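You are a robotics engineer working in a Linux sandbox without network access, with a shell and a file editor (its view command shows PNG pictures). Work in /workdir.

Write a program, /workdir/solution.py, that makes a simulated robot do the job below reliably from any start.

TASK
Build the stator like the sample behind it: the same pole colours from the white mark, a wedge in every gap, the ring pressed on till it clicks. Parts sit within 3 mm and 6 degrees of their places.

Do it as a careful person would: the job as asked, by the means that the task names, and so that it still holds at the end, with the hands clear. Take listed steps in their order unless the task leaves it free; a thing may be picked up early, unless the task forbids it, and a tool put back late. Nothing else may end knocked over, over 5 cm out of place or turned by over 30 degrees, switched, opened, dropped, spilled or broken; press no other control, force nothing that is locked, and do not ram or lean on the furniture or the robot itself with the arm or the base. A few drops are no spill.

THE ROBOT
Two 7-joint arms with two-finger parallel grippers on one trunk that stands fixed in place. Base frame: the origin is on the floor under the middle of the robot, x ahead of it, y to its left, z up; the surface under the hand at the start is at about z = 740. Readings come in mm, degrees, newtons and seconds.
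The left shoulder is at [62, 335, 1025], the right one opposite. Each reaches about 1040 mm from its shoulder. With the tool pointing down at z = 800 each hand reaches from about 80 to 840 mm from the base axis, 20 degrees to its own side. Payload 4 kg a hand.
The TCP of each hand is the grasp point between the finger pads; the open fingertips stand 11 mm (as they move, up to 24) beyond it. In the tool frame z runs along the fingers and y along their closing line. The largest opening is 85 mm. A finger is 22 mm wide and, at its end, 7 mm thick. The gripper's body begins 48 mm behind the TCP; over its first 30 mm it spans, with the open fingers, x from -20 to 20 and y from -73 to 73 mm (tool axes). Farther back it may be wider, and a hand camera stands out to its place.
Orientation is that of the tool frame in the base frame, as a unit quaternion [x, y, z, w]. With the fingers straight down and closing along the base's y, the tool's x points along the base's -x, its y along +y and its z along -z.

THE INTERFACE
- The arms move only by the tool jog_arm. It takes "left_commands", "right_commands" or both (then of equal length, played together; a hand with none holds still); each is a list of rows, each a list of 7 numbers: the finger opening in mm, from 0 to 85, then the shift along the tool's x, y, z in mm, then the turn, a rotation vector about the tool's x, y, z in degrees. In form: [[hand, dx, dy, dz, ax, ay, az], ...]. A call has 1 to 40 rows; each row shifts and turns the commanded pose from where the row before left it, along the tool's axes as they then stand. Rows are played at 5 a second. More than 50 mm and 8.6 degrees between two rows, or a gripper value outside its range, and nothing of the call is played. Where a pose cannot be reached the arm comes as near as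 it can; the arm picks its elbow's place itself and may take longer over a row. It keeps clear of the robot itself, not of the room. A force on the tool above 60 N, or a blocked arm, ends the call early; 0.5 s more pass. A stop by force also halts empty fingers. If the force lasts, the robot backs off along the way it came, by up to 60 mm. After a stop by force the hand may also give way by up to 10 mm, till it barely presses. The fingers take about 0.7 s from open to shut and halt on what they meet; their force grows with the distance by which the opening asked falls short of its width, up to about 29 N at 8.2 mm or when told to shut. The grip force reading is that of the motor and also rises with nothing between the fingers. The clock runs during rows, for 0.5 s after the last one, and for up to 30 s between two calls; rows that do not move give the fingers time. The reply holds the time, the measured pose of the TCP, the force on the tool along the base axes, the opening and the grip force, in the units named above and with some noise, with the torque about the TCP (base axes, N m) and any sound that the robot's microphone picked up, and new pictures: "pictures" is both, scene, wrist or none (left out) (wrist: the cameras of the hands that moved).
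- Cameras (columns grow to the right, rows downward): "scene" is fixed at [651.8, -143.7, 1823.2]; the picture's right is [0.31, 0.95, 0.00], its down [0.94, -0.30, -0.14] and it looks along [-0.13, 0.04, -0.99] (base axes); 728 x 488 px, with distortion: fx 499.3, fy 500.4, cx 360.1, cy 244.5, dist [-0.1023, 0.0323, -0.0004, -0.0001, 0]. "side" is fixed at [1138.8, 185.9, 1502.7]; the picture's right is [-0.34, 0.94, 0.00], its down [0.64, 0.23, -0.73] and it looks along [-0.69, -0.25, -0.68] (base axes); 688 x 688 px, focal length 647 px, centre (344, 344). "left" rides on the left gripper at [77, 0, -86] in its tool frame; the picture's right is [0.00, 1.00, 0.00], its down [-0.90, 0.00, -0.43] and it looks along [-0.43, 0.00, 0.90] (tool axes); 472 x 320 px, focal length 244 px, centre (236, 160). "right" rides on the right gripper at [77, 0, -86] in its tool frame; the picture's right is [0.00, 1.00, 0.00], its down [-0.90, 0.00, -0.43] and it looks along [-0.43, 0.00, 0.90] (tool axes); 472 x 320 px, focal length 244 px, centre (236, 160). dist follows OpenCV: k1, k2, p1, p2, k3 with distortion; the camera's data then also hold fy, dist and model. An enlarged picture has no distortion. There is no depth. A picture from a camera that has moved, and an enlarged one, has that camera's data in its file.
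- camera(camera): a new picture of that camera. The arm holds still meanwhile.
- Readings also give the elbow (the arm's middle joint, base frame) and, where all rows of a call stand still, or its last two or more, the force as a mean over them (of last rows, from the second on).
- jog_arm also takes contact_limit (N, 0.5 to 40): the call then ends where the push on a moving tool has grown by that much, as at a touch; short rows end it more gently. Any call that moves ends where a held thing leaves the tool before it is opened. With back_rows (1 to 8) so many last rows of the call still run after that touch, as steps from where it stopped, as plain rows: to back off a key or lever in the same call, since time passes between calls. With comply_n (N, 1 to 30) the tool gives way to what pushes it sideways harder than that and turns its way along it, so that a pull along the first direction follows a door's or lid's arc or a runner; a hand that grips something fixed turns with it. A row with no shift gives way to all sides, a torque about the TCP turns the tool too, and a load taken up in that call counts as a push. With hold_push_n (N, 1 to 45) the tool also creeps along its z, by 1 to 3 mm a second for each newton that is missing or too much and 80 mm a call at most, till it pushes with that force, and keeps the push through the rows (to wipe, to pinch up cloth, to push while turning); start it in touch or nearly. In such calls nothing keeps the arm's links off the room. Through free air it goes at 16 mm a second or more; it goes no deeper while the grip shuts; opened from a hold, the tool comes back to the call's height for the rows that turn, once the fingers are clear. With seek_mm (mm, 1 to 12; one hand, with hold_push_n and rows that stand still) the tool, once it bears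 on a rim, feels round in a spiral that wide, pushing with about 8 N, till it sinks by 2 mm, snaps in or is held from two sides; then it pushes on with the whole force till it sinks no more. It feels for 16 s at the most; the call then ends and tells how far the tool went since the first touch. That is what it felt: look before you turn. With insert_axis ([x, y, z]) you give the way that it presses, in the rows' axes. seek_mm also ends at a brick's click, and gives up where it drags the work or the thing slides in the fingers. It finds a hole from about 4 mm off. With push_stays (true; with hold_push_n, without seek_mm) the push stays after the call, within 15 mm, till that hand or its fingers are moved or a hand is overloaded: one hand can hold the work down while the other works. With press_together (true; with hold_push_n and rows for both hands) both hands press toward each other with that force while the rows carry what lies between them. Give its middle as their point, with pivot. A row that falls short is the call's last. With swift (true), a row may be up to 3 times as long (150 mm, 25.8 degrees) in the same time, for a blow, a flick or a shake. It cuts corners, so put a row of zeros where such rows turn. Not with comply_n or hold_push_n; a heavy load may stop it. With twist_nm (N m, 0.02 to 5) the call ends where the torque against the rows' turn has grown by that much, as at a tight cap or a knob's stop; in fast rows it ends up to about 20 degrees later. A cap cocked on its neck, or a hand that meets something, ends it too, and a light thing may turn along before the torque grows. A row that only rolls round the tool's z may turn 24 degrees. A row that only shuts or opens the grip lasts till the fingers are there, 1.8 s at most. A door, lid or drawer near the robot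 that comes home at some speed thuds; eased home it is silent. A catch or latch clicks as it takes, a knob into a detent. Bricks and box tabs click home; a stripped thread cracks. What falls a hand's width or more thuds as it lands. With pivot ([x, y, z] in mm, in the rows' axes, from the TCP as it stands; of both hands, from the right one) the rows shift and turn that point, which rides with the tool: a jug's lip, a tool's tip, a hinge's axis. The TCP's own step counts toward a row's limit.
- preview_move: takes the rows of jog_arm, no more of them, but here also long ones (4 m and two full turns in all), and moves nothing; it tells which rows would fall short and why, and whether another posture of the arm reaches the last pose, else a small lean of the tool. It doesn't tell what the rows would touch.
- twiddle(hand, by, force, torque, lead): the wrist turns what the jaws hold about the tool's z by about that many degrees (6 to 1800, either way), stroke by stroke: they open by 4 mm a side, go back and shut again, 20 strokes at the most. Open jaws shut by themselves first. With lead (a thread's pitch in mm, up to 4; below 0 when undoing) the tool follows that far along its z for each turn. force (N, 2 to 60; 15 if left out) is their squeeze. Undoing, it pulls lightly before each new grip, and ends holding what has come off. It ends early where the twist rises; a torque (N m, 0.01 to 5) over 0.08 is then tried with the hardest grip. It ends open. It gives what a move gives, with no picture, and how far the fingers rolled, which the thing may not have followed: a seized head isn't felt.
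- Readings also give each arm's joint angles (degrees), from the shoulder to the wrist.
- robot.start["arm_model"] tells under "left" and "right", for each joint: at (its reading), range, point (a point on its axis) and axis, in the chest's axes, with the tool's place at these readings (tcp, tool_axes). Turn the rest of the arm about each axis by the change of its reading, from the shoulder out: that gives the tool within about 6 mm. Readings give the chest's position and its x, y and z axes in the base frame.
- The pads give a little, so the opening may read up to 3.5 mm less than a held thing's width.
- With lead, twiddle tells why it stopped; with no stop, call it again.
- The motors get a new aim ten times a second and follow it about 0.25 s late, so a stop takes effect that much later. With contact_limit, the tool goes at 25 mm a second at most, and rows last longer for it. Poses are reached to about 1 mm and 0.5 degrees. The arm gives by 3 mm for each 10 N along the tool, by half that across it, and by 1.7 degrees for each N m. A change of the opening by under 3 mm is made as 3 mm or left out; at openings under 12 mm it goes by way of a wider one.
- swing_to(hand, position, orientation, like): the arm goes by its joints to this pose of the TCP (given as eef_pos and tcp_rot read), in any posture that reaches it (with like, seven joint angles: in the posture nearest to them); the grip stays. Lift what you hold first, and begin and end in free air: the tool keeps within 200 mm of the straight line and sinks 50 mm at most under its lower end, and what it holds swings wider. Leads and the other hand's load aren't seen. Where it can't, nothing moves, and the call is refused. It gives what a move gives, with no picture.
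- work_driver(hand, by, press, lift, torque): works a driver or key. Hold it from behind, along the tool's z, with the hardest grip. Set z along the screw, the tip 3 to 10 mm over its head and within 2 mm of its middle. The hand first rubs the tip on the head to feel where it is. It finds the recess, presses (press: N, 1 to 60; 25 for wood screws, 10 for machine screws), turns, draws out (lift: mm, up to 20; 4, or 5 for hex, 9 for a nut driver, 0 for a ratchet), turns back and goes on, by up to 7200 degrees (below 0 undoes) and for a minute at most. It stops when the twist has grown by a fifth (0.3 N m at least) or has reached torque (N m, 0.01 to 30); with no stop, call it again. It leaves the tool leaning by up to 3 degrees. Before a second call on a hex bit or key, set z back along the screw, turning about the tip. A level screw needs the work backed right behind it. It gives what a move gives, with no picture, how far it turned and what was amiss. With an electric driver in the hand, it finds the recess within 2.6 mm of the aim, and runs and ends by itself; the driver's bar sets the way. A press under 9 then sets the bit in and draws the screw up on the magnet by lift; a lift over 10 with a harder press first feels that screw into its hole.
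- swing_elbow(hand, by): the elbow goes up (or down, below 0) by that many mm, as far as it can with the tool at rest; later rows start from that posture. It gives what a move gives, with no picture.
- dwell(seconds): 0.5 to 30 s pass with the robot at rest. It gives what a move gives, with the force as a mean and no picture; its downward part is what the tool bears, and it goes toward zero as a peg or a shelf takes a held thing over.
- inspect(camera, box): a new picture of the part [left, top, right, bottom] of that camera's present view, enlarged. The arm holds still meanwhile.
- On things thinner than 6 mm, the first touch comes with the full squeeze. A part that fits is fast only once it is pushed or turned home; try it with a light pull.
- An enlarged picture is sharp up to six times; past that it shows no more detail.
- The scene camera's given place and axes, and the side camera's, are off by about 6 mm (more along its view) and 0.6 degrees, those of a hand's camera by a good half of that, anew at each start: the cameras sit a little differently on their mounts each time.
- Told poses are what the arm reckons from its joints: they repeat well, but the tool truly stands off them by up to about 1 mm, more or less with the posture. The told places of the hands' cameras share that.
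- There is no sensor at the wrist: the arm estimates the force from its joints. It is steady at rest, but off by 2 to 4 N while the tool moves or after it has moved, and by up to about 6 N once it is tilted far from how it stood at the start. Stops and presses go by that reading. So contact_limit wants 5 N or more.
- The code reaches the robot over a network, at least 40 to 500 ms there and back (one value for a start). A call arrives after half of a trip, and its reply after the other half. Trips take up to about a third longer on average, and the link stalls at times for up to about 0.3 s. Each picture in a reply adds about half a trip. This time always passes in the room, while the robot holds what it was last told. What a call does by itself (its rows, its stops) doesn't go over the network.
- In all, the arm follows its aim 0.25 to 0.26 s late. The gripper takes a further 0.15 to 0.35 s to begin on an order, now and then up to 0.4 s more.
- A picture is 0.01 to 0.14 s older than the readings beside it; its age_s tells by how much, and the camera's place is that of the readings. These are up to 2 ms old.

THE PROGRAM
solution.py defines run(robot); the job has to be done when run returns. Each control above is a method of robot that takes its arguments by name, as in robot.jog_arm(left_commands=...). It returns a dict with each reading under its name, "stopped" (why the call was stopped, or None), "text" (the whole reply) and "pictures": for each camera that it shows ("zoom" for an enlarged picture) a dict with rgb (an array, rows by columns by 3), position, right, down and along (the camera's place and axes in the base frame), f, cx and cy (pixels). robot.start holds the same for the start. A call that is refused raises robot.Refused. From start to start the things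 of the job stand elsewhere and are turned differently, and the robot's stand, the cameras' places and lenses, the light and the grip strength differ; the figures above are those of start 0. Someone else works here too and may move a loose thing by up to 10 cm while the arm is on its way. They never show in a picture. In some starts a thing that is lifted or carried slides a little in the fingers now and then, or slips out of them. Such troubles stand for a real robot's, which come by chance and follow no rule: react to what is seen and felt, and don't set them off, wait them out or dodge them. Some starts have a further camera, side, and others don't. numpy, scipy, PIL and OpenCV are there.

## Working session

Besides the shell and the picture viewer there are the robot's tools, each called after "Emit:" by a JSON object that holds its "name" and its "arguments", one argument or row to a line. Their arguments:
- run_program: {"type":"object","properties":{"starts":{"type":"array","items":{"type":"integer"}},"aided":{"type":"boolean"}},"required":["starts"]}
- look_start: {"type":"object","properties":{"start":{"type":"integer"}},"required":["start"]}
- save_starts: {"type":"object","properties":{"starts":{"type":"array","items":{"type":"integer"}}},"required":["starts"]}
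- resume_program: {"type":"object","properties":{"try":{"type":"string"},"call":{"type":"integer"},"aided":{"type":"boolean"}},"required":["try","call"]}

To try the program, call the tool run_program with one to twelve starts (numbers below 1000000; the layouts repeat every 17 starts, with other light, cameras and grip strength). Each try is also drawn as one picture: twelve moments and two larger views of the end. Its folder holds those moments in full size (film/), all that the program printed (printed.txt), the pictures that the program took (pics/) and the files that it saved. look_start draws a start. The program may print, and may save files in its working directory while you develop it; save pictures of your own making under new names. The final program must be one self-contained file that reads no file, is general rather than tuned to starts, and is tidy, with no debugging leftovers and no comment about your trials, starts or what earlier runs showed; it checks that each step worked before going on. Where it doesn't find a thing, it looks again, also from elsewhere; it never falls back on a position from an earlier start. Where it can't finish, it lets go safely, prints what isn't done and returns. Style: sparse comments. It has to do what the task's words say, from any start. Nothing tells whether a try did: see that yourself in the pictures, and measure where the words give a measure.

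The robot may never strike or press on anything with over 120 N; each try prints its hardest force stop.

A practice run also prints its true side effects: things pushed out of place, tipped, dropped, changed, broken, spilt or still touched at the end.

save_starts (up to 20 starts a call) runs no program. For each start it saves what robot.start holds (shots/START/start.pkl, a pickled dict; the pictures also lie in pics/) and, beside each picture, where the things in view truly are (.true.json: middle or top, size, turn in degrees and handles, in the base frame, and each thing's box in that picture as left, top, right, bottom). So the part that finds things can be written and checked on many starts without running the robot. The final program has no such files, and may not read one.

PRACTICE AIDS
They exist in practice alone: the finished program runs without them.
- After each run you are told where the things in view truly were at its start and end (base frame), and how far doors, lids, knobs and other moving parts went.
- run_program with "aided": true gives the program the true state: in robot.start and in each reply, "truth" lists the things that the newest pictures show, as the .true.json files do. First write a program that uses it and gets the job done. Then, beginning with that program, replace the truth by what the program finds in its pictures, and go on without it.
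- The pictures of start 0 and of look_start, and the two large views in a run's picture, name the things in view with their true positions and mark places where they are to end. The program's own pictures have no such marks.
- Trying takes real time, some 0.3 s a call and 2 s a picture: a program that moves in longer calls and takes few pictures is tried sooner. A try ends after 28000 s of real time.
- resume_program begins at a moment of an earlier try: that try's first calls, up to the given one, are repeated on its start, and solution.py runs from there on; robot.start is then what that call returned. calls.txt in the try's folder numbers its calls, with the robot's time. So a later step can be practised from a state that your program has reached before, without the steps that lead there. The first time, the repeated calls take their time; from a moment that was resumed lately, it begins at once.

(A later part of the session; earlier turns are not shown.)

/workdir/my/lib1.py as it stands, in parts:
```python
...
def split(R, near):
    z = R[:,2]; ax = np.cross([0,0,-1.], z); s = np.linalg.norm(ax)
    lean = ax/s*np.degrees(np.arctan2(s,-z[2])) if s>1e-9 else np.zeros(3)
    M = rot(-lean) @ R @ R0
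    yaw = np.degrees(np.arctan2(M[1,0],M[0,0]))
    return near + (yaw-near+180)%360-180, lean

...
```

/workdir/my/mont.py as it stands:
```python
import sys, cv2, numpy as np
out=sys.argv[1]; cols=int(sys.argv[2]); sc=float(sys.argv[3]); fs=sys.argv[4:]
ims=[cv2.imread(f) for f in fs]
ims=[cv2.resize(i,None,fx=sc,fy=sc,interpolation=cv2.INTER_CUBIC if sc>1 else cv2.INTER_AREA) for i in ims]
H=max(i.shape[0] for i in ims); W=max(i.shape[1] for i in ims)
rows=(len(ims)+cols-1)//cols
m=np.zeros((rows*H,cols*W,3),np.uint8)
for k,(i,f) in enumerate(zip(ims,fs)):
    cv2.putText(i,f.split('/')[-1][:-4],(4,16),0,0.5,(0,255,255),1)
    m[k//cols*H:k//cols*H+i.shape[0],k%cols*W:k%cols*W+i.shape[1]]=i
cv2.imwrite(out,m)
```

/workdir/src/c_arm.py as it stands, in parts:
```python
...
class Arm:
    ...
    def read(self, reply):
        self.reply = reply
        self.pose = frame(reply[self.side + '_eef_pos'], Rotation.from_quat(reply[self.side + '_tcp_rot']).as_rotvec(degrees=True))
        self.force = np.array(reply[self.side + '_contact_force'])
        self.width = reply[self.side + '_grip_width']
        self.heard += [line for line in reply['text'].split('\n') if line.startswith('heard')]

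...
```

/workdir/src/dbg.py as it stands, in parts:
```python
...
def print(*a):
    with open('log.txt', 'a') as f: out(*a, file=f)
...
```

Emit:
{"name": "run_program", "arguments": {
  "starts": [5,6,7,8,9,10,11,12,14,15,16,17],
  "aided": true
}}

```text
start 5: the program ran to its end; ended at 584 s after 288 calls; force stops 0; side effects: none; picture: runs/018_start5/film.png
truly, at the start (base frame, mm): red pole middle [667.0, 176.0, 773.0], turned -162.0 degrees; coil wedge middle [583.0, -395.0, 766.0], turned -51.0 degrees; yellow pole middle [518.0, 79.0, 773.0], turned -9.0 degrees; coil wedge middle [480.0, -303.0, 766.0], turned -74.0 degrees; blue pole middle [530.0, 240.0, 773.0], turned -165.0 degrees; coil wedge middle [441.0, -415.0, 766.0], turned -160.0 degrees; red pole middle [605.0, 155.0, 773.0], turned 86.0 degrees; coil wedge middle [455.0, -237.0, 766.0], turned 17.0 degrees; yellow pole middle [671.0, 50.0, 773.0], turned -108.0 degrees; coil wedge middle [527.0, -367.0, 766.0], turned 69.0 degrees; blue pole middle [596.0, 41.0, 773.0], turned 169.0 degrees; coil wedge middle [637.0, -496.0, 766.0], turned 23.0 degrees; locking ring middle [731.0, -294.0, 756.0], turned -50.0 degrees
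truly, at the end (base frame, mm): red pole middle [558.0, -119.0, 787.0], turned -178.0 degrees; coil wedge middle [583.0, -395.0, 766.0], turned -51.0 degrees; yellow pole middle [581.0, -161.0, 787.0], turned -119.0 degrees; coil wedge middle [651.0, -148.0, 780.0], turned -29.0 degrees; blue pole middle [628.0, -161.0, 787.0], turned -59.0 degrees; coil wedge middle [558.0, -147.0, 780.0], turned -149.0 degrees; red pole middle [653.0, -120.0, 787.0], turned 0.0 degrees; coil wedge middle [605.0, -174.0, 780.0], turned -89.0 degrees; yellow pole middle [629.0, -78.0, 787.0], turned 60.0 degrees; coil wedge middle [527.0, -367.0, 766.0], turned 69.0 degrees; blue pole middle [581.0, -79.0, 787.0], turned 120.0 degrees; coil wedge middle [652.0, -93.0, 780.0], turned 30.0 degrees; locking ring middle [731.0, -294.0, 756.0], turned -50.0 degrees
no hand camera can be brought to look at 593, 43 94.3 84.0
the grip on the red pole is not right 143.2 84.0
the left arm stopped on its way 320.9 291.3
the wedge is not where it was seen 405.7 491.8
the wedge is no longer where it was seen 405.7 509.3
the wedge is not where it was seen 405.7 549.3
the wedge is no longer where it was seen 405.7 565.9
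the wedge is not where it was seen 405.7 578.9
STOPPED the wedge could not be fitted

start 6: the program ran to its end; ended at 344 s after 156 calls; force stops 0; side effects: none; picture: runs/018_start6/film.png
truly, at the start (base frame, mm): red pole middle [583.0, 205.0, 773.0], turned -121.0 degrees; coil wedge middle [416.0, -137.0, 766.0], turned -85.0 degrees; yellow pole middle [389.0, 114.0, 773.0], turned -175.0 degrees; coil wedge middle [412.0, -232.0, 766.0], turned -58.0 degrees; blue pole middle [420.0, 298.0, 773.0], turned 178.0 degrees; coil wedge middle [419.0, -393.0, 766.0], turned -72.0 degrees; red pole middle [519.0, 283.0, 773.0], turned 28.0 degrees; coil wedge middle [471.0, -252.0, 766.0], turned -19.0 degrees; yellow pole middle [598.0, 73.0, 773.0], turned -124.0 degrees; coil wedge middle [401.0, -282.0, 766.0], turned 73.0 degrees; blue pole middle [498.0, 151.0, 773.0], turned 157.0 degrees; coil wedge middle [509.0, -318.0, 766.0], turned -83.0 degrees; locking ring middle [650.0, -320.0, 756.0], turned -87.0 degrees
truly, at the end (base frame, mm): red pole middle [583.0, 205.0, 773.0], turned -121.0 degrees; coil wedge middle [416.0, -137.0, 766.0], turned -85.0 degrees; yellow pole middle [395.0, 56.0, 758.0], turned -163.0 degrees; coil wedge middle [412.0, -232.0, 766.0], turned -58.0 degrees; blue pole middle [531.0, -29.0, 787.0], turned 120.0 degrees; coil wedge middle [419.0, -393.0, 766.0], turned -72.0 degrees; red pole middle [603.0, -70.0, 787.0], turned 0.0 degrees; coil wedge middle [471.0, -252.0, 766.0], turned -19.0 degrees; yellow pole middle [531.0, -111.0, 787.0], turned -120.0 degrees; coil wedge middle [401.0, -282.0, 766.0], turned 73.0 degrees; blue pole middle [579.0, -112.0, 787.0], turned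 -60.0 degrees; coil wedge middle [509.0, -318.0, 766.0], turned -83.0 degrees; locking ring middle [650.0, -320.0, 756.0], turned -87.0 degrees
the yellow pole slipped out of the fingers 209.8 88.0
the yellow pole is not where it was seen 235.2 88.0
the yellow pole is not where it was seen 290.2 88.0
the yellow pole is not where it was seen 316.4 88.0
the yellow pole is not where it was seen 338.4 88.0
STOPPED the yellow pole could not be fitted

start 7: the program ran to its end; ended at 297 s after 137 calls; force stops 0; side effects: none; picture: runs/018_start7/film.png
truly, at the start (base frame, mm): red pole middle [690.0, 261.0, 773.0], turned -84.0 degrees; coil wedge middle [482.0, -185.0, 766.0], turned -119.0 degrees; yellow pole middle [562.0, 126.0, 773.0], turned 29.0 degrees; coil wedge middle [535.0, -228.0, 766.0], turned -61.0 degrees; blue pole middle [556.0, 376.0, 773.0], turned -167.0 degrees; coil wedge middle [612.0, -413.0, 766.0], turned -93.0 degrees; red pole middle [650.0, 369.0, 773.0], turned 59.0 degrees; coil wedge middle [578.0, -136.0, 766.0], turned -7.0 degrees; yellow pole middle [697.0, 157.0, 773.0], turned -94.0 degrees; coil wedge middle [603.0, -272.0, 766.0], turned 73.0 degrees; blue pole middle [519.0, 256.0, 773.0], turned 174.0 degrees; coil wedge middle [526.0, -348.0, 766.0], turned -22.0 degrees; locking ring middle [748.0, -246.0, 756.0], turned -105.0 degrees; sample stator middle [859.0, 112.0, 815.0], turned -78.0 degrees
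truly, at the end (base frame, mm): red pole middle [607.0, -20.0, 787.0], turned 180.0 degrees; coil wedge middle [482.0, -185.0, 766.0], turned -119.0 degrees; yellow pole middle [631.0, -61.0, 787.0], turned -120.0 degrees; coil wedge middle [535.0, -228.0, 766.0], turned -61.0 degrees; blue pole middle [510.0, 367.0, 759.0], turned -168.0 degrees; coil wedge middle [612.0, -413.0, 766.0], turned -93.0 degrees; red pole middle [703.0, -19.0, 787.0], turned 0.0 degrees; coil wedge middle [578.0, -136.0, 766.0], turned -7.0 degrees; yellow pole middle [679.0, 21.0, 787.0], turned 60.0 degrees; coil wedge middle [603.0, -272.0, 766.0], turned 73.0 degrees; blue pole middle [679.0, -61.0, 787.0], turned -60.0 degrees; coil wedge middle [526.0, -348.0, 766.0], turned -22.0 degrees; locking ring middle [748.0, -246.0, 756.0], turned -105.0 degrees
the blue pole slipped out of the fingers 267.2 83.1
the blue pole is not where it was seen 279.9 83.1
the blue pole is not where it was seen 292.5 83.1
STOPPED the blue pole could not be fitted

start 8: the program ran to its end; ended at 552 s after 258 calls; force stops 0; side effects: none; picture: runs/018_start8/film.png
truly, at the start (base frame, mm): red pole middle [674.0, 134.0, 773.0], turned 130.0 degrees; coil wedge middle [477.0, -192.0, 766.0], turned -77.0 degrees; yellow pole middle [392.0, 27.0, 773.0], turned -4.0 degrees; coil wedge middle [397.0, -249.0, 766.0], turned -71.0 degrees; blue pole middle [494.0, 285.0, 773.0], turned 92.0 degrees; coil wedge middle [437.0, -413.0, 766.0], turned 173.0 degrees; red pole middle [716.0, 280.0, 773.0], turned 98.0 degrees; coil wedge middle [561.0, -184.0, 766.0], turned -12.0 degrees; yellow pole middle [570.0, 56.0, 773.0], turned -73.0 degrees; coil wedge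 middle [529.0, -245.0, 766.0], turned 62.0 degrees; blue pole middle [480.0, 165.0, 773.0], turned -168.0 degrees; coil wedge middle [523.0, -327.0, 766.0], turned -101.0 degrees; locking ring middle [681.0, -339.0, 756.0], turned -61.0 degrees; sample stator middle [820.0, -63.0, 815.0], turned -120.0 degrees
truly, at the end (base frame, mm): red pole middle [603.0, -70.0, 787.0], turned 0.0 degrees; coil wedge middle [601.0, -96.0, 780.0], turned -29.0 degrees; yellow pole middle [531.0, -111.0, 787.0], turned -120.0 degrees; coil wedge middle [509.0, -97.0, 780.0], turned -150.0 degrees; blue pole middle [531.0, -29.0, 787.0], turned 120.0 degrees; coil wedge middle [555.0, -124.0, 780.0], turned -91.0 degrees; red pole middle [507.0, -71.0, 787.0], turned 179.0 degrees; coil wedge middle [509.0, -44.0, 780.0], turned 149.0 degrees; yellow pole middle [579.0, -29.0, 787.0], turned 61.0 degrees; coil wedge middle [555.0, -17.0, 780.0], turned 90.0 degrees; blue pole middle [579.0, -111.0, 787.0], turned -60.0 degrees; coil wedge middle [602.0, -43.0, 780.0], turned 31.0 degrees; locking ring middle [555.0, -70.0, 817.0], turned 90.0 degrees
the blue pole slipped out of the fingers 103.5 85.7
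the blue pole slipped out of the fingers 128.9 85.7
CLICK True

start 9: the program ran to its end; ended at 606 s after 270 calls; force stops 0; side effects: none; picture: runs/018_start9/film.png
truly, at the start (base frame, mm): red pole middle [711.0, 107.0, 773.0], turned -120.0 degrees; coil wedge middle [451.0, -185.0, 766.0], turned -152.0 degrees; yellow pole middle [630.0, 182.0, 773.0], turned 4.0 degrees; coil wedge middle [590.0, -283.0, 766.0], turned -36.0 degrees; blue pole middle [444.0, 307.0, 773.0], turned 166.0 degrees; coil wedge middle [473.0, -370.0, 766.0], turned 164.0 degrees; red pole middle [595.0, 331.0, 773.0], turned 44.0 degrees; coil wedge middle [505.0, -258.0, 766.0], turned -38.0 degrees; yellow pole middle [644.0, 119.0, 773.0], turned -92.0 degrees; coil wedge middle [604.0, -373.0, 766.0], turned 89.0 degrees; blue pole middle [447.0, 89.0, 773.0], turned -168.0 degrees; coil wedge middle [615.0, -426.0, 766.0], turned 41.0 degrees; locking ring middle [750.0, -281.0, 756.0], turned -56.0 degrees
truly, at the end (base frame, mm): red pole middle [557.0, -70.0, 787.0], turned 179.0 degrees; coil wedge middle [605.0, -124.0, 780.0], turned -90.0 degrees; yellow pole middle [581.0, -111.0, 787.0], turned -120.0 degrees; coil wedge middle [652.0, -43.0, 780.0], turned 31.0 degrees; blue pole middle [581.0, -29.0, 787.0], turned 120.0 degrees; coil wedge middle [558.0, -97.0, 780.0], turned -151.0 degrees; red pole middle [653.0, -71.0, 787.0], turned 1.0 degrees; coil wedge middle [651.0, -97.0, 780.0], turned -29.0 degrees; yellow pole middle [628.0, -29.0, 787.0], turned 60.0 degrees; coil wedge middle [605.0, -16.0, 780.0], turned 90.0 degrees; blue pole middle [628.0, -111.0, 787.0], turned -59.0 degrees; coil wedge middle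 [558.0, -43.0, 780.0], turned 150.0 degrees; locking ring middle [605.0, -70.0, 817.0], turned 90.0 degrees
the yellow pole does not go in 199.1 123.2
CLICK True

start 10: the program ran to its end; ended at 555 s after 250 calls; force stops 0; side effects: none; picture: runs/018_start10/film.png
truly, at the start (base frame, mm): red pole middle [781.0, 257.0, 773.0], turned -24.0 degrees; coil wedge middle [538.0, -201.0, 766.0], turned -114.0 degrees; yellow pole middle [509.0, 158.0, 773.0], turned 37.0 degrees; coil wedge middle [491.0, -251.0, 766.0], turned 86.0 degrees; blue pole middle [515.0, 269.0, 773.0], turned -15.0 degrees; coil wedge middle [603.0, -401.0, 766.0], turned -153.0 degrees; red pole middle [647.0, 323.0, 773.0], turned 59.0 degrees; coil wedge middle [575.0, -130.0, 766.0], turned -18.0 degrees; yellow pole middle [666.0, 173.0, 773.0], turned 162.0 degrees; coil wedge middle [586.0, -267.0, 766.0], turned -68.0 degrees; blue pole middle [649.0, 248.0, 773.0], turned -176.0 degrees; coil wedge middle [540.0, -341.0, 766.0], turned 97.0 degrees; locking ring middle [753.0, -208.0, 756.0], turned -59.0 degrees
truly, at the end (base frame, mm): red pole middle [607.0, -20.0, 787.0], turned -179.0 degrees; coil wedge middle [702.0, -47.0, 780.0], turned -30.0 degrees; yellow pole middle [631.0, -61.0, 787.0], turned -121.0 degrees; coil wedge middle [609.0, -47.0, 780.0], turned -149.0 degrees; blue pole middle [631.0, 21.0, 787.0], turned 120.0 degrees; coil wedge middle [656.0, 34.0, 780.0], turned 90.0 degrees; red pole middle [702.0, -20.0, 787.0], turned 0.0 degrees; coil wedge middle [609.0, 7.0, 780.0], turned 150.0 degrees; yellow pole middle [679.0, 21.0, 787.0], turned 60.0 degrees; coil wedge middle [701.0, 7.0, 780.0], turned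 31.0 degrees; blue pole middle [678.0, -61.0, 787.0], turned -59.0 degrees; coil wedge middle [655.0, -74.0, 780.0], turned -90.0 degrees; locking ring middle [655.0, -20.0, 817.0], turned -90.0 degrees
the grip on the red pole is not right 167.9 82.5
CLICK True

start 11: the program ran to its end; ended at 253 s after 101 calls; force stops 0; side effects: none; picture: runs/018_start11/film.png
truly, at the start (base frame, mm): red pole middle [689.0, 185.0, 773.0], turned -82.0 degrees; coil wedge middle [493.0, -130.0, 766.0], turned -83.0 degrees; yellow pole middle [546.0, 128.0, 773.0], turned 31.0 degrees; coil wedge middle [539.0, -339.0, 766.0], turned -25.0 degrees; blue pole middle [520.0, 227.0, 773.0], turned 173.0 degrees; coil wedge middle [516.0, -398.0, 766.0], turned -151.0 degrees; red pole middle [714.0, 247.0, 773.0], turned -18.0 degrees; coil wedge middle [508.0, -248.0, 766.0], turned -10.0 degrees; yellow pole middle [744.0, 51.0, 773.0], turned -115.0 degrees; coil wedge middle [563.0, -215.0, 766.0], turned 100.0 degrees; blue pole middle [624.0, 210.0, 773.0], turned 42.0 degrees; coil wedge middle [716.0, -425.0, 766.0], turned -97.0 degrees; locking ring middle [715.0, -289.0, 756.0], turned -83.0 degrees
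truly, at the end (base frame, mm): red pole middle [588.0, 48.0, 760.0], turned -90.0 degrees; coil wedge middle [493.0, -130.0, 766.0], turned -83.0 degrees; yellow pole middle [546.0, 128.0, 773.0], turned 31.0 degrees; coil wedge middle [539.0, -339.0, 766.0], turned -25.0 degrees; blue pole middle [679.0, -112.0, 787.0], turned -60.0 degrees; coil wedge middle [516.0, -398.0, 766.0], turned -151.0 degrees; red pole middle [713.0, 248.0, 773.0], turned -19.0 degrees; coil wedge middle [508.0, -248.0, 766.0], turned -10.0 degrees; yellow pole middle [744.0, 51.0, 773.0], turned -115.0 degrees; coil wedge middle [563.0, -215.0, 766.0], turned 100.0 degrees; blue pole middle [624.0, 210.0, 773.0], turned 42.0 degrees; coil wedge middle [716.0, -425.0, 766.0], turned -97.0 degrees; locking ring middle [715.0, -289.0, 756.0], turned -83.0 degrees
the red pole slipped out of the fingers 147.5 95.7
the red pole is not where it was seen 152.1 161.4
the red pole does not go in 232.4 168.5
STOPPED the red pole could not be fitted

start 12: the program ran to its end; ended at 534 s after 253 calls; force stops 0; side effects: none; picture: runs/018_start12/film.png
truly, at the start (base frame, mm): red pole middle [671.0, 278.0, 773.0], turned -69.0 degrees; coil wedge middle [537.0, -159.0, 766.0], turned -62.0 degrees; yellow pole middle [400.0, 177.0, 773.0], turned 7.0 degrees; coil wedge middle [431.0, -267.0, 766.0], turned -22.0 degrees; blue pole middle [410.0, 270.0, 773.0], turned -146.0 degrees; coil wedge middle [551.0, -300.0, 766.0], turned 108.0 degrees; red pole middle [517.0, 203.0, 773.0], turned -12.0 degrees; coil wedge middle [473.0, -166.0, 766.0], turned -29.0 degrees; yellow pole middle [624.0, 187.0, 773.0], turned -81.0 degrees; coil wedge middle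 [410.0, -194.0, 766.0], turned 76.0 degrees; blue pole middle [601.0, 272.0, 773.0], turned 37.0 degrees; coil wedge middle [496.0, -318.0, 766.0], turned -128.0 degrees; locking ring middle [699.0, -206.0, 756.0], turned -69.0 degrees; sample stator middle [803.0, 32.0, 815.0], turned -85.0 degrees
truly, at the end (base frame, mm): red pole middle [508.0, -20.0, 787.0], turned -180.0 degrees; coil wedge middle [601.0, 7.0, 780.0], turned 29.0 degrees; yellow pole middle [531.0, -61.0, 787.0], turned -119.0 degrees; coil wedge middle [508.0, -46.0, 780.0], turned -150.0 degrees; blue pole middle [579.0, -61.0, 787.0], turned -60.0 degrees; coil wedge middle [555.0, 34.0, 780.0], turned 90.0 degrees; red pole middle [603.0, -20.0, 787.0], turned 0.0 degrees; coil wedge middle [508.0, 7.0, 780.0], turned 149.0 degrees; yellow pole middle [579.0, 21.0, 787.0], turned 60.0 degrees; coil wedge middle [555.0, -73.0, 780.0], turned -90.0 degrees; blue pole middle [531.0, 21.0, 787.0], turned 120.0 degrees; coil wedge middle [602.0, -47.0, 780.0], turned -29.0 degrees; locking ring middle [555.0, -20.0, 817.0], turned 90.0 degrees
the wedge is not where it was seen 272.2 427.2
CLICK True

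start 14: the program ran to its end; ended at 530 s after 242 calls; force stops 0; side effects: none; picture: runs/018_start14/film.png
truly, at the start (base frame, mm): red pole middle [712.0, 163.0, 773.0], turned -51.0 degrees; coil wedge middle [515.0, -314.0, 766.0], turned -58.0 degrees; yellow pole middle [499.0, -15.0, 773.0], turned 24.0 degrees; coil wedge middle [508.0, -393.0, 766.0], turned -20.0 degrees; blue pole middle [500.0, 153.0, 773.0], turned -162.0 degrees; coil wedge middle [597.0, -500.0, 766.0], turned 167.0 degrees; red pole middle [666.0, 228.0, 773.0], turned 102.0 degrees; coil wedge middle [649.0, -322.0, 766.0], turned -106.0 degrees; yellow pole middle [602.0, 75.0, 773.0], turned -55.0 degrees; coil wedge middle [565.0, -351.0, 766.0], turned 116.0 degrees; blue pole middle [530.0, 63.0, 773.0], turned -174.0 degrees; coil wedge middle [673.0, -407.0, 766.0], turned 76.0 degrees; locking ring middle [849.0, -299.0, 756.0], turned -44.0 degrees
truly, at the end (base frame, mm): red pole middle [607.0, -120.0, 787.0], turned 180.0 degrees; coil wedge middle [608.0, -147.0, 780.0], turned -150.0 degrees; yellow pole middle [631.0, -161.0, 787.0], turned -119.0 degrees; coil wedge middle [655.0, -174.0, 780.0], turned -90.0 degrees; blue pole middle [632.0, -78.0, 787.0], turned 121.0 degrees; coil wedge middle [702.0, -93.0, 780.0], turned 31.0 degrees; red pole middle [703.0, -120.0, 787.0], turned -1.0 degrees; coil wedge middle [655.0, -66.0, 780.0], turned 90.0 degrees; yellow pole middle [679.0, -79.0, 787.0], turned 61.0 degrees; coil wedge middle [702.0, -147.0, 780.0], turned -30.0 degrees; blue pole middle [679.0, -161.0, 787.0], turned -60.0 degrees; coil wedge middle [609.0, -93.0, 780.0], turned 151.0 degrees; locking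 ring middle [655.0, -120.0, 817.0], turned 90.0 degrees
CLICK True

start 15: the program ran to its end; ended at 417 s after 169 calls; force stops 0; side effects: none; picture: runs/018_start15/film.png
truly, at the start (base frame, mm): red pole middle [710.0, 181.0, 773.0], turned -101.0 degrees; coil wedge middle [529.0, -260.0, 766.0], turned -85.0 degrees; yellow pole middle [605.0, 96.0, 773.0], turned 41.0 degrees; coil wedge middle [485.0, -332.0, 766.0], turned -57.0 degrees; blue pole middle [642.0, 187.0, 773.0], turned 173.0 degrees; coil wedge middle [638.0, -312.0, 766.0], turned -160.0 degrees; red pole middle [633.0, 320.0, 773.0], turned -131.0 degrees; coil wedge middle [583.0, -273.0, 766.0], turned -35.0 degrees; yellow pole middle [742.0, 110.0, 773.0], turned -97.0 degrees; coil wedge middle [555.0, -214.0, 766.0], turned 167.0 degrees; blue pole middle [526.0, 81.0, 773.0], turned 136.0 degrees; coil wedge middle [678.0, -396.0, 766.0], turned -120.0 degrees; locking ring middle [858.0, -294.0, 756.0], turned -50.0 degrees
truly, at the end (base frame, mm): red pole middle [770.0, 167.0, 758.0], turned -108.0 degrees; coil wedge middle [529.0, -260.0, 766.0], turned -85.0 degrees; yellow pole middle [631.0, -111.0, 787.0], turned -120.0 degrees; coil wedge middle [485.0, -332.0, 766.0], turned -57.0 degrees; blue pole middle [679.0, -111.0, 787.0], turned -60.0 degrees; coil wedge middle [638.0, -312.0, 766.0], turned -160.0 degrees; red pole middle [703.0, -70.0, 787.0], turned 1.0 degrees; coil wedge middle [583.0, -273.0, 766.0], turned -35.0 degrees; yellow pole middle [679.0, -29.0, 787.0], turned 60.0 degrees; coil wedge middle [555.0, -214.0, 766.0], turned 167.0 degrees; blue pole middle [631.0, -29.0, 787.0], turned 120.0 degrees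; coil wedge middle [678.0, -396.0, 766.0], turned -120.0 degrees; locking ring middle [858.0, -294.0, 756.0], turned -50.0 degrees
the yellow pole slipped out of the fingers 286.9 126.1
the red pole slipped out of the fingers 355.9 126.1
the red pole is not where it was seen 382.8 126.1
the red pole is not where it was seen 410.0 126.1
STOPPED the red pole could not be fitted

start 16: the program ran to its end; ended at 223 s after 138 calls; force stops 0; side effects: none; picture: runs/018_start16/film.png
truly, at the start (base frame, mm): red pole middle [692.0, 290.0, 773.0], turned -58.0 degrees; coil wedge middle [443.0, -65.0, 766.0], turned -122.0 degrees; yellow pole middle [493.0, 181.0, 773.0], turned 31.0 degrees; coil wedge middle [417.0, -127.0, 766.0], turned -39.0 degrees; blue pole middle [574.0, 315.0, 773.0], turned -140.0 degrees; coil wedge middle [414.0, -207.0, 766.0], turned 84.0 degrees; red pole middle [718.0, 368.0, 773.0], turned 100.0 degrees; coil wedge middle [582.0, -95.0, 766.0], turned -16.0 degrees; yellow pole middle [611.0, 162.0, 773.0], turned -105.0 degrees; coil wedge middle [547.0, -252.0, 766.0], turned 36.0 degrees; blue pole middle [489.0, 305.0, 773.0], turned -168.0 degrees; coil wedge middle [484.0, -205.0, 766.0], turned -128.0 degrees; locking ring middle [681.0, -238.0, 756.0], turned -166.0 degrees
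truly, at the end (base frame, mm): red pole middle [692.0, 290.0, 773.0], turned -58.0 degrees; coil wedge middle [443.0, -65.0, 766.0], turned -122.0 degrees; yellow pole middle [493.0, 181.0, 773.0], turned 31.0 degrees; coil wedge middle [417.0, -127.0, 766.0], turned -39.0 degrees; blue pole middle [556.0, 230.0, 773.0], turned 0.0 degrees; coil wedge middle [414.0, -207.0, 766.0], turned 84.0 degrees; red pole middle [718.0, 368.0, 773.0], turned 100.0 degrees; coil wedge middle [582.0, -95.0, 766.0], turned -16.0 degrees; yellow pole middle [611.0, 162.0, 773.0], turned -105.0 degrees; coil wedge middle [547.0, -252.0, 766.0], turned 36.0 degrees; blue pole middle [531.0, 71.0, 787.0], turned 120.0 degrees; coil wedge middle [484.0, -205.0, 766.0], turned -128.0 degrees; locking ring middle [681.0, -238.0, 756.0], turned -166.0 degrees
STOPPED the blue pole could not be fitted

start 17: the program ran to its end; ended at 256 s after 102 calls; force stops 0; side effects: none; picture: runs/018_start17/film.png
truly, at the start (base frame, mm): red pole middle [645.0, 89.0, 773.0], turned -60.0 degrees; coil wedge middle [383.0, -382.0, 766.0], turned -93.0 degrees; yellow pole middle [415.0, -97.0, 773.0], turned -172.0 degrees; coil wedge middle [414.0, -307.0, 766.0], turned -86.0 degrees; blue pole middle [412.0, 75.0, 773.0], turned 157.0 degrees; coil wedge middle [396.0, -506.0, 766.0], turned 164.0 degrees; red pole middle [628.0, 213.0, 773.0], turned 143.0 degrees; coil wedge middle [428.0, -370.0, 766.0], turned -9.0 degrees; yellow pole middle [507.0, -13.0, 773.0], turned 60.0 degrees; coil wedge middle [500.0, -286.0, 766.0], turned 76.0 degrees; blue pole middle [514.0, 109.0, 773.0], turned 163.0 degrees; coil wedge middle [496.0, -476.0, 766.0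], turned -138.0 degrees; locking ring middle [693.0, -388.0, 756.0], turned -112.0 degrees
truly, at the end (base frame, mm): red pole middle [645.0, 89.0, 773.0], turned -60.0 degrees; coil wedge middle [383.0, -382.0, 766.0], turned -93.0 degrees; yellow pole middle [415.0, -97.0, 773.0], turned -172.0 degrees; coil wedge middle [414.0, -307.0, 766.0], turned -86.0 degrees; blue pole middle [531.0, -128.0, 787.0], turned 120.0 degrees; coil wedge middle [396.0, -506.0, 766.0], turned 164.0 degrees; red pole middle [602.0, -170.0, 787.0], turned -1.0 degrees; coil wedge middle [428.0, -370.0, 766.0], turned -9.0 degrees; yellow pole middle [507.0, -13.0, 773.0], turned 60.0 degrees; coil wedge middle [500.0, -286.0, 766.0], turned 76.0 degrees; blue pole middle [579.0, -211.0, 787.0], turned -61.0 degrees; coil wedge middle [496.0, -476.0, 766.0], turned -138.0 degrees; locking ring middle [693.0, -388.0, 756.0], turned -112.0 degrees
the yellow pole is not where it was seen 202.3 208.0
the yellow pole is not where it was seen 202.3 235.5
the yellow pole is not where it was seen 202.3 250.7
STOPPED the yellow pole could not be fitted
```

```bash
cd /workdir; for d in runs/018_*; do awk -v d=${d#runs/018_} '/^  grip/{g=$NF} /lost/{print d, "grip at", g, $0}' $d/log.txt | sed 's/stopped in row/row/; s/: the held thing left the tool; the commanded pose is now the measured one//' | cut -c1-200; done; cat > my/slides.py <<'EOF'
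import re,sys,glob,ast
for f in sorted(glob.glob(sys.argv[1]+'/log.txt')):
    L=open(f).read().split('\n'); kind=''; first=False
    for i,l in enumerate(L):
        if ' by ' in l and ' from ' in l: kind=l.split()[0]
        if l.startswith('  grip'): first=True
        if l.startswith('  plan ') and 'refused' not in l: plan=' '.join(l.split()[2:6])
        m=re.match(r'  predicted ERR (\[.*?\]) (\S+) tilt (\S+)',l)
        if m and first:
            first=False
            e=ast.literal_eval(m[1])
            me=next(x for x in L[i:] if x.startswith('  measure'))
            if sum(x*x for x in e)>2.6**2 or int(m[3])>2:
                print(f.split('/')[1],kind,plan,'pred',e,m[2],'tilt',m[3],'|',me[10:me.index(' H')],me[me.index('ERR'):], L[L.index(me)+1].strip())
EOF
python my/slides.py 'runs/018_*'
```

```text
start11 grip at 144.0    lost ['heard: thud', 'row 14 (left hand)'] 0.0 [ -49.4 -159.5   95. ] 147.5 ['heard: thud']
start15 grip at 284.8    lost ['heard: thud', 'row 7 (left hand)'] 0.0 [ 0.   0.1 96.8] 286.9 ['heard: thud']
start15 grip at 353.8    lost ['heard: thud', 'row 6 (left hand)'] 0.0 [-17.  -42.7  96.1] 355.9 ['heard: thud', 'heard: thud']
start6 grip at 208.4    lost ['row 5 (left hand)'] 0.0 [ 16.7 -27.4  95.9] 209.8 []
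start7 grip at 265.8    lost ['row 5 (left hand)'] 0.0 [  6.3 -30.   96.5] 267.2 []
start8 grip at 101.8    lost ['row 5 (left hand)'] 0.0 [  4.8 -20.9  96.5] 103.5 []
start8 grip at 126.9    lost ['heard: thud', 'row 8 (left hand)'] 0.0 [ 15.4 -74.9  96.4] 128.9 ['heard: thud']
018_start10 ring w 14.0 tilt 8 pred [-3.0, 0.2, 0.8] 180 tilt 0 | [0.2, -1.61, -0.27, -0.68, -0.58, 0.48] 0.76 ERR [-1.6, 0.3, 0.6] -180 tilt 0 -> 59 held
018_start11 red w 24.8 tilt 24 pred [0.0, -1.6, 5.7] -180 tilt 2 | [-0.21, 0.72, -0.35, 0.15, 0.01, 0.27] 0.84 ERR [-0.2, -0.9, 5.4] -180 tilt 2 -> 15 held
018_start15 blue w 24.8 tilt 32 pred [-1.7, 1.0, 2.9] -0 tilt 1 | [0.18, 0.36, 0.0, -0.29, 0.24, -0.2] 0.9 ERR [-1.1, 1.0, 2.9] -0 tilt 1 -> 11 held
018_start5 red w 24.8 tilt 0 pred [0.1, -0.8, 5.3] 0 tilt 0 | [-0.9, 1.88, -4.72, 0.7, 0.31, -1.5] 0.81 ERR [0.8, -2.2, 0.6] -1 tilt 0 -> 30 held
018_start6 yellow w 24.8 tilt 0 pred [-0.6, -0.3, 3.5] -0 tilt 0 | [-0.7, 0.11, -0.79, -0.36, 0.14, -0.79] 0.82 ERR [0.0, 0.0, 2.8] -1 tilt 0 -> 26 held
018_start8 yellow w 24.8 tilt 8 pred [-0.5, -0.7, 5.5] -0 tilt 1 | [0.08, 0.14, -0.18, 0.68, 0.12, -0.32] 0.87 ERR [-0.2, -0.7, 5.3] -0 tilt 1 -> 24 held
018_start9 wedge w 23.2 tilt 0 pred [-1.3, -0.6, 2.2] 0 tilt 2 | [-0.99, 0.28, -1.63, -0.48, 1.07, 0.21] 0.9 ERR [-0.7, -0.7, 0.6] 0 tilt 2 -> 40 held
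018_start9 wedge w 23.2 tilt 0 pred [0.6, -1.0, 2.1] 1 tilt 3 | [-0.14, 1.57, -4.05, 1.14, 1.52, 1.2] 0.8 ERR [-0.4, -1.6, -1.9] 2 tilt 3 -> 60 held
```

```bash
cd /workdir && echo == 16; grep -v -- '->' runs/018_start16/log.txt | tail -n +17 | cut -c1-170 | tail -42; echo == 17;  tail -22 runs/018_start17/log.txt | cut -c1-220
```

```text
== 16
  plan refused 3.6 150 -105
  plan refused 4.2 -24 68
  plan refused 4.5 138 -94
  plan 0.2 w 24.8 tilt 0 twist -33 -94
  hover [574.2, 314.94, 741.11, -0.01, 0.01, -139.35] 0.94 0.86 ERR [0.2, -0.1, 1.1] 1 tilt 0
  grip 25.2 [2.1 0.9 1.1] [-0.27, 0.05, 0.91, -0.25, -0.0, 0.09] 142.9
    held [(0.88, 0.7, 0.7)]
  set down [0.02, 0.93, 0.63, 0.29, 0.08, 0.13] [ 0.2  1.1 -0.9] 0.88
blue to 120 by left from [555. 230.] t 155.0
  locate blue [553.87, 228.37, 740.95, -0.0, -0.0, 149.91] 0.83 0.07 ERR [-1.1, -1.6, 1.0] -0 tilt 0
  plan refused 0.0 86 -102
  plan refused 0.0 -94 78
  plan refused 0.3 91 -105
  plan refused 0.3 -99 82
  plan refused 0.4 -89 75
  plan refused 0.4 81 -98
  plan refused 1.3 97 -109
  plan refused 1.3 -103 86
  plan refused 1.7 -83 71
  plan refused 1.7 77 -94
  plan 0.0 w 24.8 tilt 0 twist 86 -64
  hover [554.85, 229.92, 741.05, 0.0, -0.0, 150.25] 0.99 0.91 ERR [-0.1, -0.1, 1.0] 0 tilt 0
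  grip 25.2 [1.9 0.8 0.6] [-0.23, -0.16, 0.85, 0.1, 0.06, -0.16] 175.8
    held [(0.9, 0.8, 0.4)]
  set down [-0.17, 0.7, 0.15, 0.67, -0.0, 0.24] [ 0.5  1.2 -1.9] 0.9
blue to 120 by left from [555. 230.] t 190.8
  locate blue [554.34, 230.06, 740.8, 0.01, 0.0, 0.18] 0.82 0.07 ERR [-1.7, -0.9, 0.8] 0 tilt 0
  plan refused 0.0 -64 -102
  plan refused 0.0 116 78
  plan refused 0.3 -69 -105
  plan refused 0.4 111 75
  plan refused 0.4 121 82
  plan refused 0.4 -59 -98
  plan refused 1.3 -74 -109
  plan refused 1.6 126 86
  plan refused 1.7 106 71
  plan refused 1.7 -54 -94
  plan 0.0 w 24.8 tilt 0 twist -64 -64
  hover [555.0, 230.07, 740.95, 0.01, 0.01, 0.29] 0.99 0.9 ERR [-1.0, -0.9, 0.9] 0 tilt 0
  grip 25.2 [-0.9 -0.7  0.7] [0.05, 0.42, 0.55, 0.01, -0.15, 0.12] 209.3
    held [(0.91, 0.4, 0.8)]
  set down [-0.05, -0.33, 0.35, 0.12, 0.19, -0.09] [ 1.  -0.1 -1.3] 0.91
== 17
  down True 2 [0.62, -0.22, 1.55, -0.0, -0.13, -0.09] [-0.2  1.  -3.2] 25.2 
  seated [0.03, -0.09, 1.0, -0.11, -0.05, -0.14] 0.96 1 ERR [-0.2, 0.4, 1.5] 1 tilt 0 []
      -> 16 seated
yellow to 60 by right from [ 419. -100.] t 162.3
  locate yellow False 0.0 0.0 False
      -> 17 find
TROUBLE the yellow pole is not where it was seen [(34.9, []), (85.3, [])]
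survey [  4. -20.] [782. -85.] [('r', 652, 92), ('y', 504, -12), ('y', 419, -100), ('w', 416, -305), ('w', 494, -470), ('w', 504, -282), ('w', 432, -365), ('w', 396, -500), ('w', 386, -382), ('r', 694, -388)]
yellow to 60 by right from [504. -12.] t 213.1
  locate yellow [506.25, -15.08, 739.49, 0.0, 0.0, 56.35] 0.56 0.07 ERR [-0.8, -2.1, -0.5] -4 tilt 0
      -> 18 find
  locate yellow [504.8, -15.63, 739.25, -0.0, -0.01, 55.05] 0.6 0.04 ERR [-2.2, -2.6, -0.7] -5 tilt 0
      -> 19 find
  locate yellow [508.68, -11.65, 739.7, 0.0, 0.0, 65.1] 0.53 0.12 ERR [1.7, 1.3, -0.3] 5 tilt 0
      -> 20 find
TROUBLE the yellow pole is not where it was seen [(34.9, []), (85.3, [])]
survey [  4. -20.] [779. -85.] [('r', 652, 92), ('y', 419, -100), ('y', 504, -12), ('w', 416, -305), ('w', 504, -282), ('w', 494, -470), ('w', 396, -500), ('w', 432, -365), ('w', 386, -382), ('r', 694, -388)]
yellow to 60 by right from [ 419. -100.] t 241.7
  locate yellow False 0.0 0.0 False
      -> 21 find
TROUBLE the yellow pole is not where it was seen [(34.9, []), (85.3, [])]
survey [  4. -20.] [779. -85.] [('r', 649, 92), ('y', 504, -12), ('y', 419, -100), ('w', 416, -305), ('w', 494, -470), ('w', 504, -282), ('w', 396, -500), ('w', 432, -365), ('w', 386, -382), ('r', 694, -388)]
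```

```bash
cd /workdir && grep -n -B7 TROUBLE runs/018_start5/log.txt | cut -c1-230 | grep -v '^--' | grep -v 'survey\|seated'
```

```text
15-mark 180.280029707217
16-      -> 3 mark
17-sample [846.16, 40.77, 802.26, 0.0, -0.03, 0.0] 0.62 160.0
18-      -> 4 sample
19-[[0.94, 0.0, 0.0], [0.0, 0.41, 0.0], [0.0, 0.0, 0.75], [0.98, 0.0, 0.0], [0.0, 0.74, 0.0], [0.0, 0.0, 0.97]]
20-['red', 'yellow', 'blue', 'red', 'yellow', 'blue']
21-blue to 120 by right from [593.  43.] t 84.0
22:TROUBLE no hand camera can be brought to look at 593, 43 [(85.1, []), (85.1, [])]
38-red to 180 by left from [603. 160.] t 126.3
39-  locate red [604.29, 155.71, 741.63, -0.0, -0.0, 86.04] 0.84 0.11 ERR [-0.7, 0.7, 1.6] 0 tilt 0
40-      -> 9 find
41-  plan 2.8 w 24.8 tilt 16 twist 32 -44
42-  hover [604.68, 156.04, 741.61, -0.0, -0.0, 86.47] 0.51 0.74 ERR [-0.3, 1.0, 1.6] 0 tilt 0
43-      -> 10 hover
44-  grip 0.0 [ 1.5 -1.  -0.4] [0.37, -0.08, -0.47, 0.04, -0.13, -0.05] 141.4
45:TROUBLE the grip on the red pole is not right [(43.7, []), (85.1, [])]
104-  grip 25.2 [ 2.1 -0.2  1.6] [0.49, 0.1, 0.2, -0.14, -0.19, 0.35] 306.3
105-  predicted ERR [0.7, -1.6, 1.4] -0 tilt 0 310.2
106-    held [(0.78, 0.6, 0.4), (0.76, 1.2, 5.6), (0.79, 1.8, 3.2), (0.77, 1.2, 5.6), (0.76, 1.2, 5.6), (0.76, 1.1, 5.5), (0.8, 3.8, 2.6), (0.5, 8.3, 15.5), (0.76, 3.6, 4.3)]
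107-  measure [-0.34, -0.19, -3.8, -2.1, 0.35, -1.48] 0.8 H [-0.02, 0.11, 0.2, -0.0, 0.02, -0.01] 0.71 25.2 [ 1.2 -1.6 -2.9] ERR [0.8, -2.6, -2.4] -2 tilt 0
108-      -> 27 held
109-  down True 2 [0.38, 1.78, 8.59, -0.17, 0.09, -0.51] [ 0.4 -3.6  8.2] 25.2 
110-   stop ['stops so far: 1', 'stopped in row 7 (left hand): the arm was blocked; the commanded pose is now the measured one']
111:TROUBLE the left arm stopped on its way [(25.5, []), (34.8, [])]
190-      -> 48 held
191-  down True 32.0 [0.37, -0.23, 31.03, -0.19, 0.06, 0.15] [1.3 0.9 0.4] 22.9 
194-wedge to -150 by right from [368. -27.] t 487.0
195-  locate wedge False 0.0 0.0 False
196-      -> 50 find
197:TROUBLE the wedge is not where it was seen [(34.8, []), (85.1, [])]
200-  locate wedge [526.93, -365.97, 741.05, 0.0, 0.0, 67.14] 0.82 0.17 ERR [-0.1, 1.0, 1.0] -2 tilt 0
201-      -> 51 find
202-  plan refused 0.0 87 24
203-  plan refused 0.0 27 -37
204-  plan 0.3 w 23.2 tilt 8 twist 31 -38
205-  hover [527.5, -366.38, 740.88, -0.0, 0.0, 69.32] 0.67 0.61 ERR [0.5, 0.6, 0.9] 0 tilt 0
206-      -> 52 hover
207:TROUBLE the wedge is no longer where it was seen [(34.8, []), (38.5, [])]
221-      -> 55 held
222-  down True 32.6 [-0.0, 0.41, 32.05, 0.46, 0.17, 0.15] [ 1.6 -1.3 -0.9] 22.9 
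225-wedge to -90 by right from [368. -27.] t 544.2
226-  locate wedge False 0.0 0.0 False
227-      -> 57 find
228:TROUBLE the wedge is not where it was seen [(34.8, []), (85.1, [])]
233-  plan refused 0.0 87 79
234-  plan refused 0.0 -93 -101
235-  plan refused 0.0 27 19
236-  plan refused 0.3 -99 -105
237-  plan 0.3 w 23.2 tilt 8 twist 31 22
238-  hover [527.25, -366.34, 740.98, 0.0, 0.0, 69.53] 0.69 0.65 ERR [0.3, 0.7, 1.0] 1 tilt 0
239-      -> 59 hover
240:TROUBLE the wedge is no longer where it was seen [(34.8, []), (37.7, [])]
242-wedge to -90 by right from [ 360. -200.] t 569.0
243-  locate wedge False 0.0 0.0 False
244-      -> 60 find
245:TROUBLE the wedge is not where it was seen [(34.8, []), (85.1, [])]
```

```bash
cd /workdir && python my/mont.py my/m.png 4 0.5 runs/018_start17/d0{17,18,20}*.jpg runs/018_start5/d0{10,27,50,52,60}*.jpg; grep -B6 "grip on" runs/018_start10/log.txt | cut -c1-150;  grep -B22 "does not go" runs/018_start9/log.txt | grep 'down\|measure' | cut -c1-150; grep -B32 "does not go" runs/018_start11/log.txt | grep 'down\|measure' | cut -c1-150
```

```text
      -> 13 find
  plan 2.6 w 24.8 tilt 16 twist -19 -53
   off [0.37, -0.44, 2.55, -0.12, 0.23, 0.09]
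  hover [646.31, 322.18, 739.79, 0.0, -0.0, 59.28] 0.93 0.9 ERR [-0.7, -0.8, -0.2] 0 tilt 0
      -> 14 hover
  grip 0.0 [ 1.2  1.6 -0.4] [0.17, 0.53, 0.18, -0.05, 0.23, -0.16] 166.0
TROUBLE the grip on the red pole is not right [(43.2, []), (85.1, [])]
  down False 2 [-0.59, 0.22, 40.11, 0.41, -0.23, -0.19] [ 1.1  0.5 -0.3] 25.2 ["stopped in row 13 (left hand): the force on the tool changed by as muc
  measure [-0.26, -0.01, -0.23, 0.1, 0.2, 0.12] 0.84 H [0.19, 0.05, -0.25, 0.01, -0.0, -0.05] 0.93 25.2 [ 2.2 -0.1 -2.2] ERR [0.0, -1.3, -0.5] 180 til
  down False 2 [0.11, 1.13, 39.95, -0.05, 0.31, -0.14] [ 1.6  0.8 -1. ] 25.2 ["stopped in row 14 (left hand): the force on the tool changed by as much
  measure [0.21, -0.03, -0.05, 0.07, -0.11, -0.14] 0.83 H [0.02, -0.27, -0.05, 0.0, -0.0, -0.04] 0.95 25.2 [ 0.7 -0.2 -1.3] ERR [0.5, -0.5, -0.9] 180 
  down False 2 [0.03, 0.22, 39.82, 0.33, -0.11, 0.17] [ 0.3 -1.1 -0.8] 25.2 ["stopped in row 14 (left hand): the force on the tool changed by as much 
  measure [0.16, -0.2, -0.11, 0.03, -0.12, 0.06] 0.81 H [0.01, -0.18, 0.11, -0.0, -0.0, -0.05] 0.93 25.2 [ 0.3  0.5 -3.7] ERR [0.0, -0.6, -0.6] -180 t
  down False 2 [-0.09, -1.15, 39.72, -0.31, 0.07, 0.14] [ 0.6  1.2 -0.7] 25.2 ["stopped in row 14 (left hand): the force on the tool changed by as muc
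  measure [0.29, 0.03, -0.15, -0.04, -0.29, -0.06] 0.84 H [0.1, -0.35, -0.13, 0.0, -0.0, -0.05] 0.94 25.2 [ 0.6 -0.5 -3.5] ERR [0.2, -0.6, -1.2] 180 t
  down False 2 [0.17, 0.35, 39.42, -0.13, -0.13, -0.27] [-0.5  0.8 -0.5] 25.2 ["stopped in row 14 (left hand): the force on the tool changed by as muc
  measure [-0.21, 0.72, -0.35, 0.15, 0.01, 0.27] 0.84 H [-0.14, -0.13, -0.05, -0.01, -0.01, 0.02] 0.91 25.3 [-0.1  2.8 -2.3] ERR [-0.2, -0.9, 5.4] -18
  down False 2 [-0.39, -1.42, 44.89, -0.49, -0.14, -0.3] [-2.1  2.9  0. ] 25.3 ["stopped in row 12 (left hand): the force on the tool changed by as mu
  measure [0.15, 0.35, -0.43, 1.27, -0.06, 0.16] 0.92 H [0.29, -0.07, -0.13, -0.01, -0.0, 0.03] 0.9 25.3 [-2.   2.5 -3.1] ERR [-0.2, -1.3, 4.2] -179 t
  down False 2 [0.64, -0.49, 44.17, -0.04, -0.11, 0.18] [-1.1  3.1 -0.2] 25.3 ["stopped in row 13 (left hand): the force on the tool changed by as muc
  measure [-0.01, 0.2, 0.14, 0.3, -0.03, -0.11] 0.9 H [0.05, -0.19, -0.17, -0.01, -0.01, 0.02] 0.92 25.3 [-0.6  2.9 -3.2] ERR [0.3, -0.8, 4.5] -180 ti
  down False 2 [-1.16, 1.22, 44.53, 0.41, 0.16, 0.01] [-1.8  2.7 -0.8] 25.3 ["stopped in row 13 (left hand): the force on the tool changed by as much 
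  measure [-0.04, 0.02, 0.02, 0.07, 0.02, -0.15] 0.9 H [0.04, -0.13, 0.06, -0.01, -0.01, -0.01] 0.93 25.3 [-2.2  3.7 -0.8] ERR [-0.0, -0.5, 4.3] -180 
  down False 2 [-0.7, 0.25, 44.09, -0.42, -0.01, 0.09] [-3.   4.  -0.2] 25.3 ["stopped in row 13 (left hand): the force on the tool changed by as much
  measure [0.01, 0.33, 0.09, 0.28, -0.05, 0.02] 0.91 H [0.14, -0.16, 0.01, -0.01, -0.01, 0.01] 0.92 25.3 [-3.2  3.3 -3.3] ERR [-0.2, -1.1, 4.3] -180 t
  down False 2 [1.11, 0.19, 44.38, 0.1, -0.12, 0.2] [-1.4  4.8 -0.8] 25.3 ["stopped in row 12 (left hand): the force on the tool changed by as much as
```

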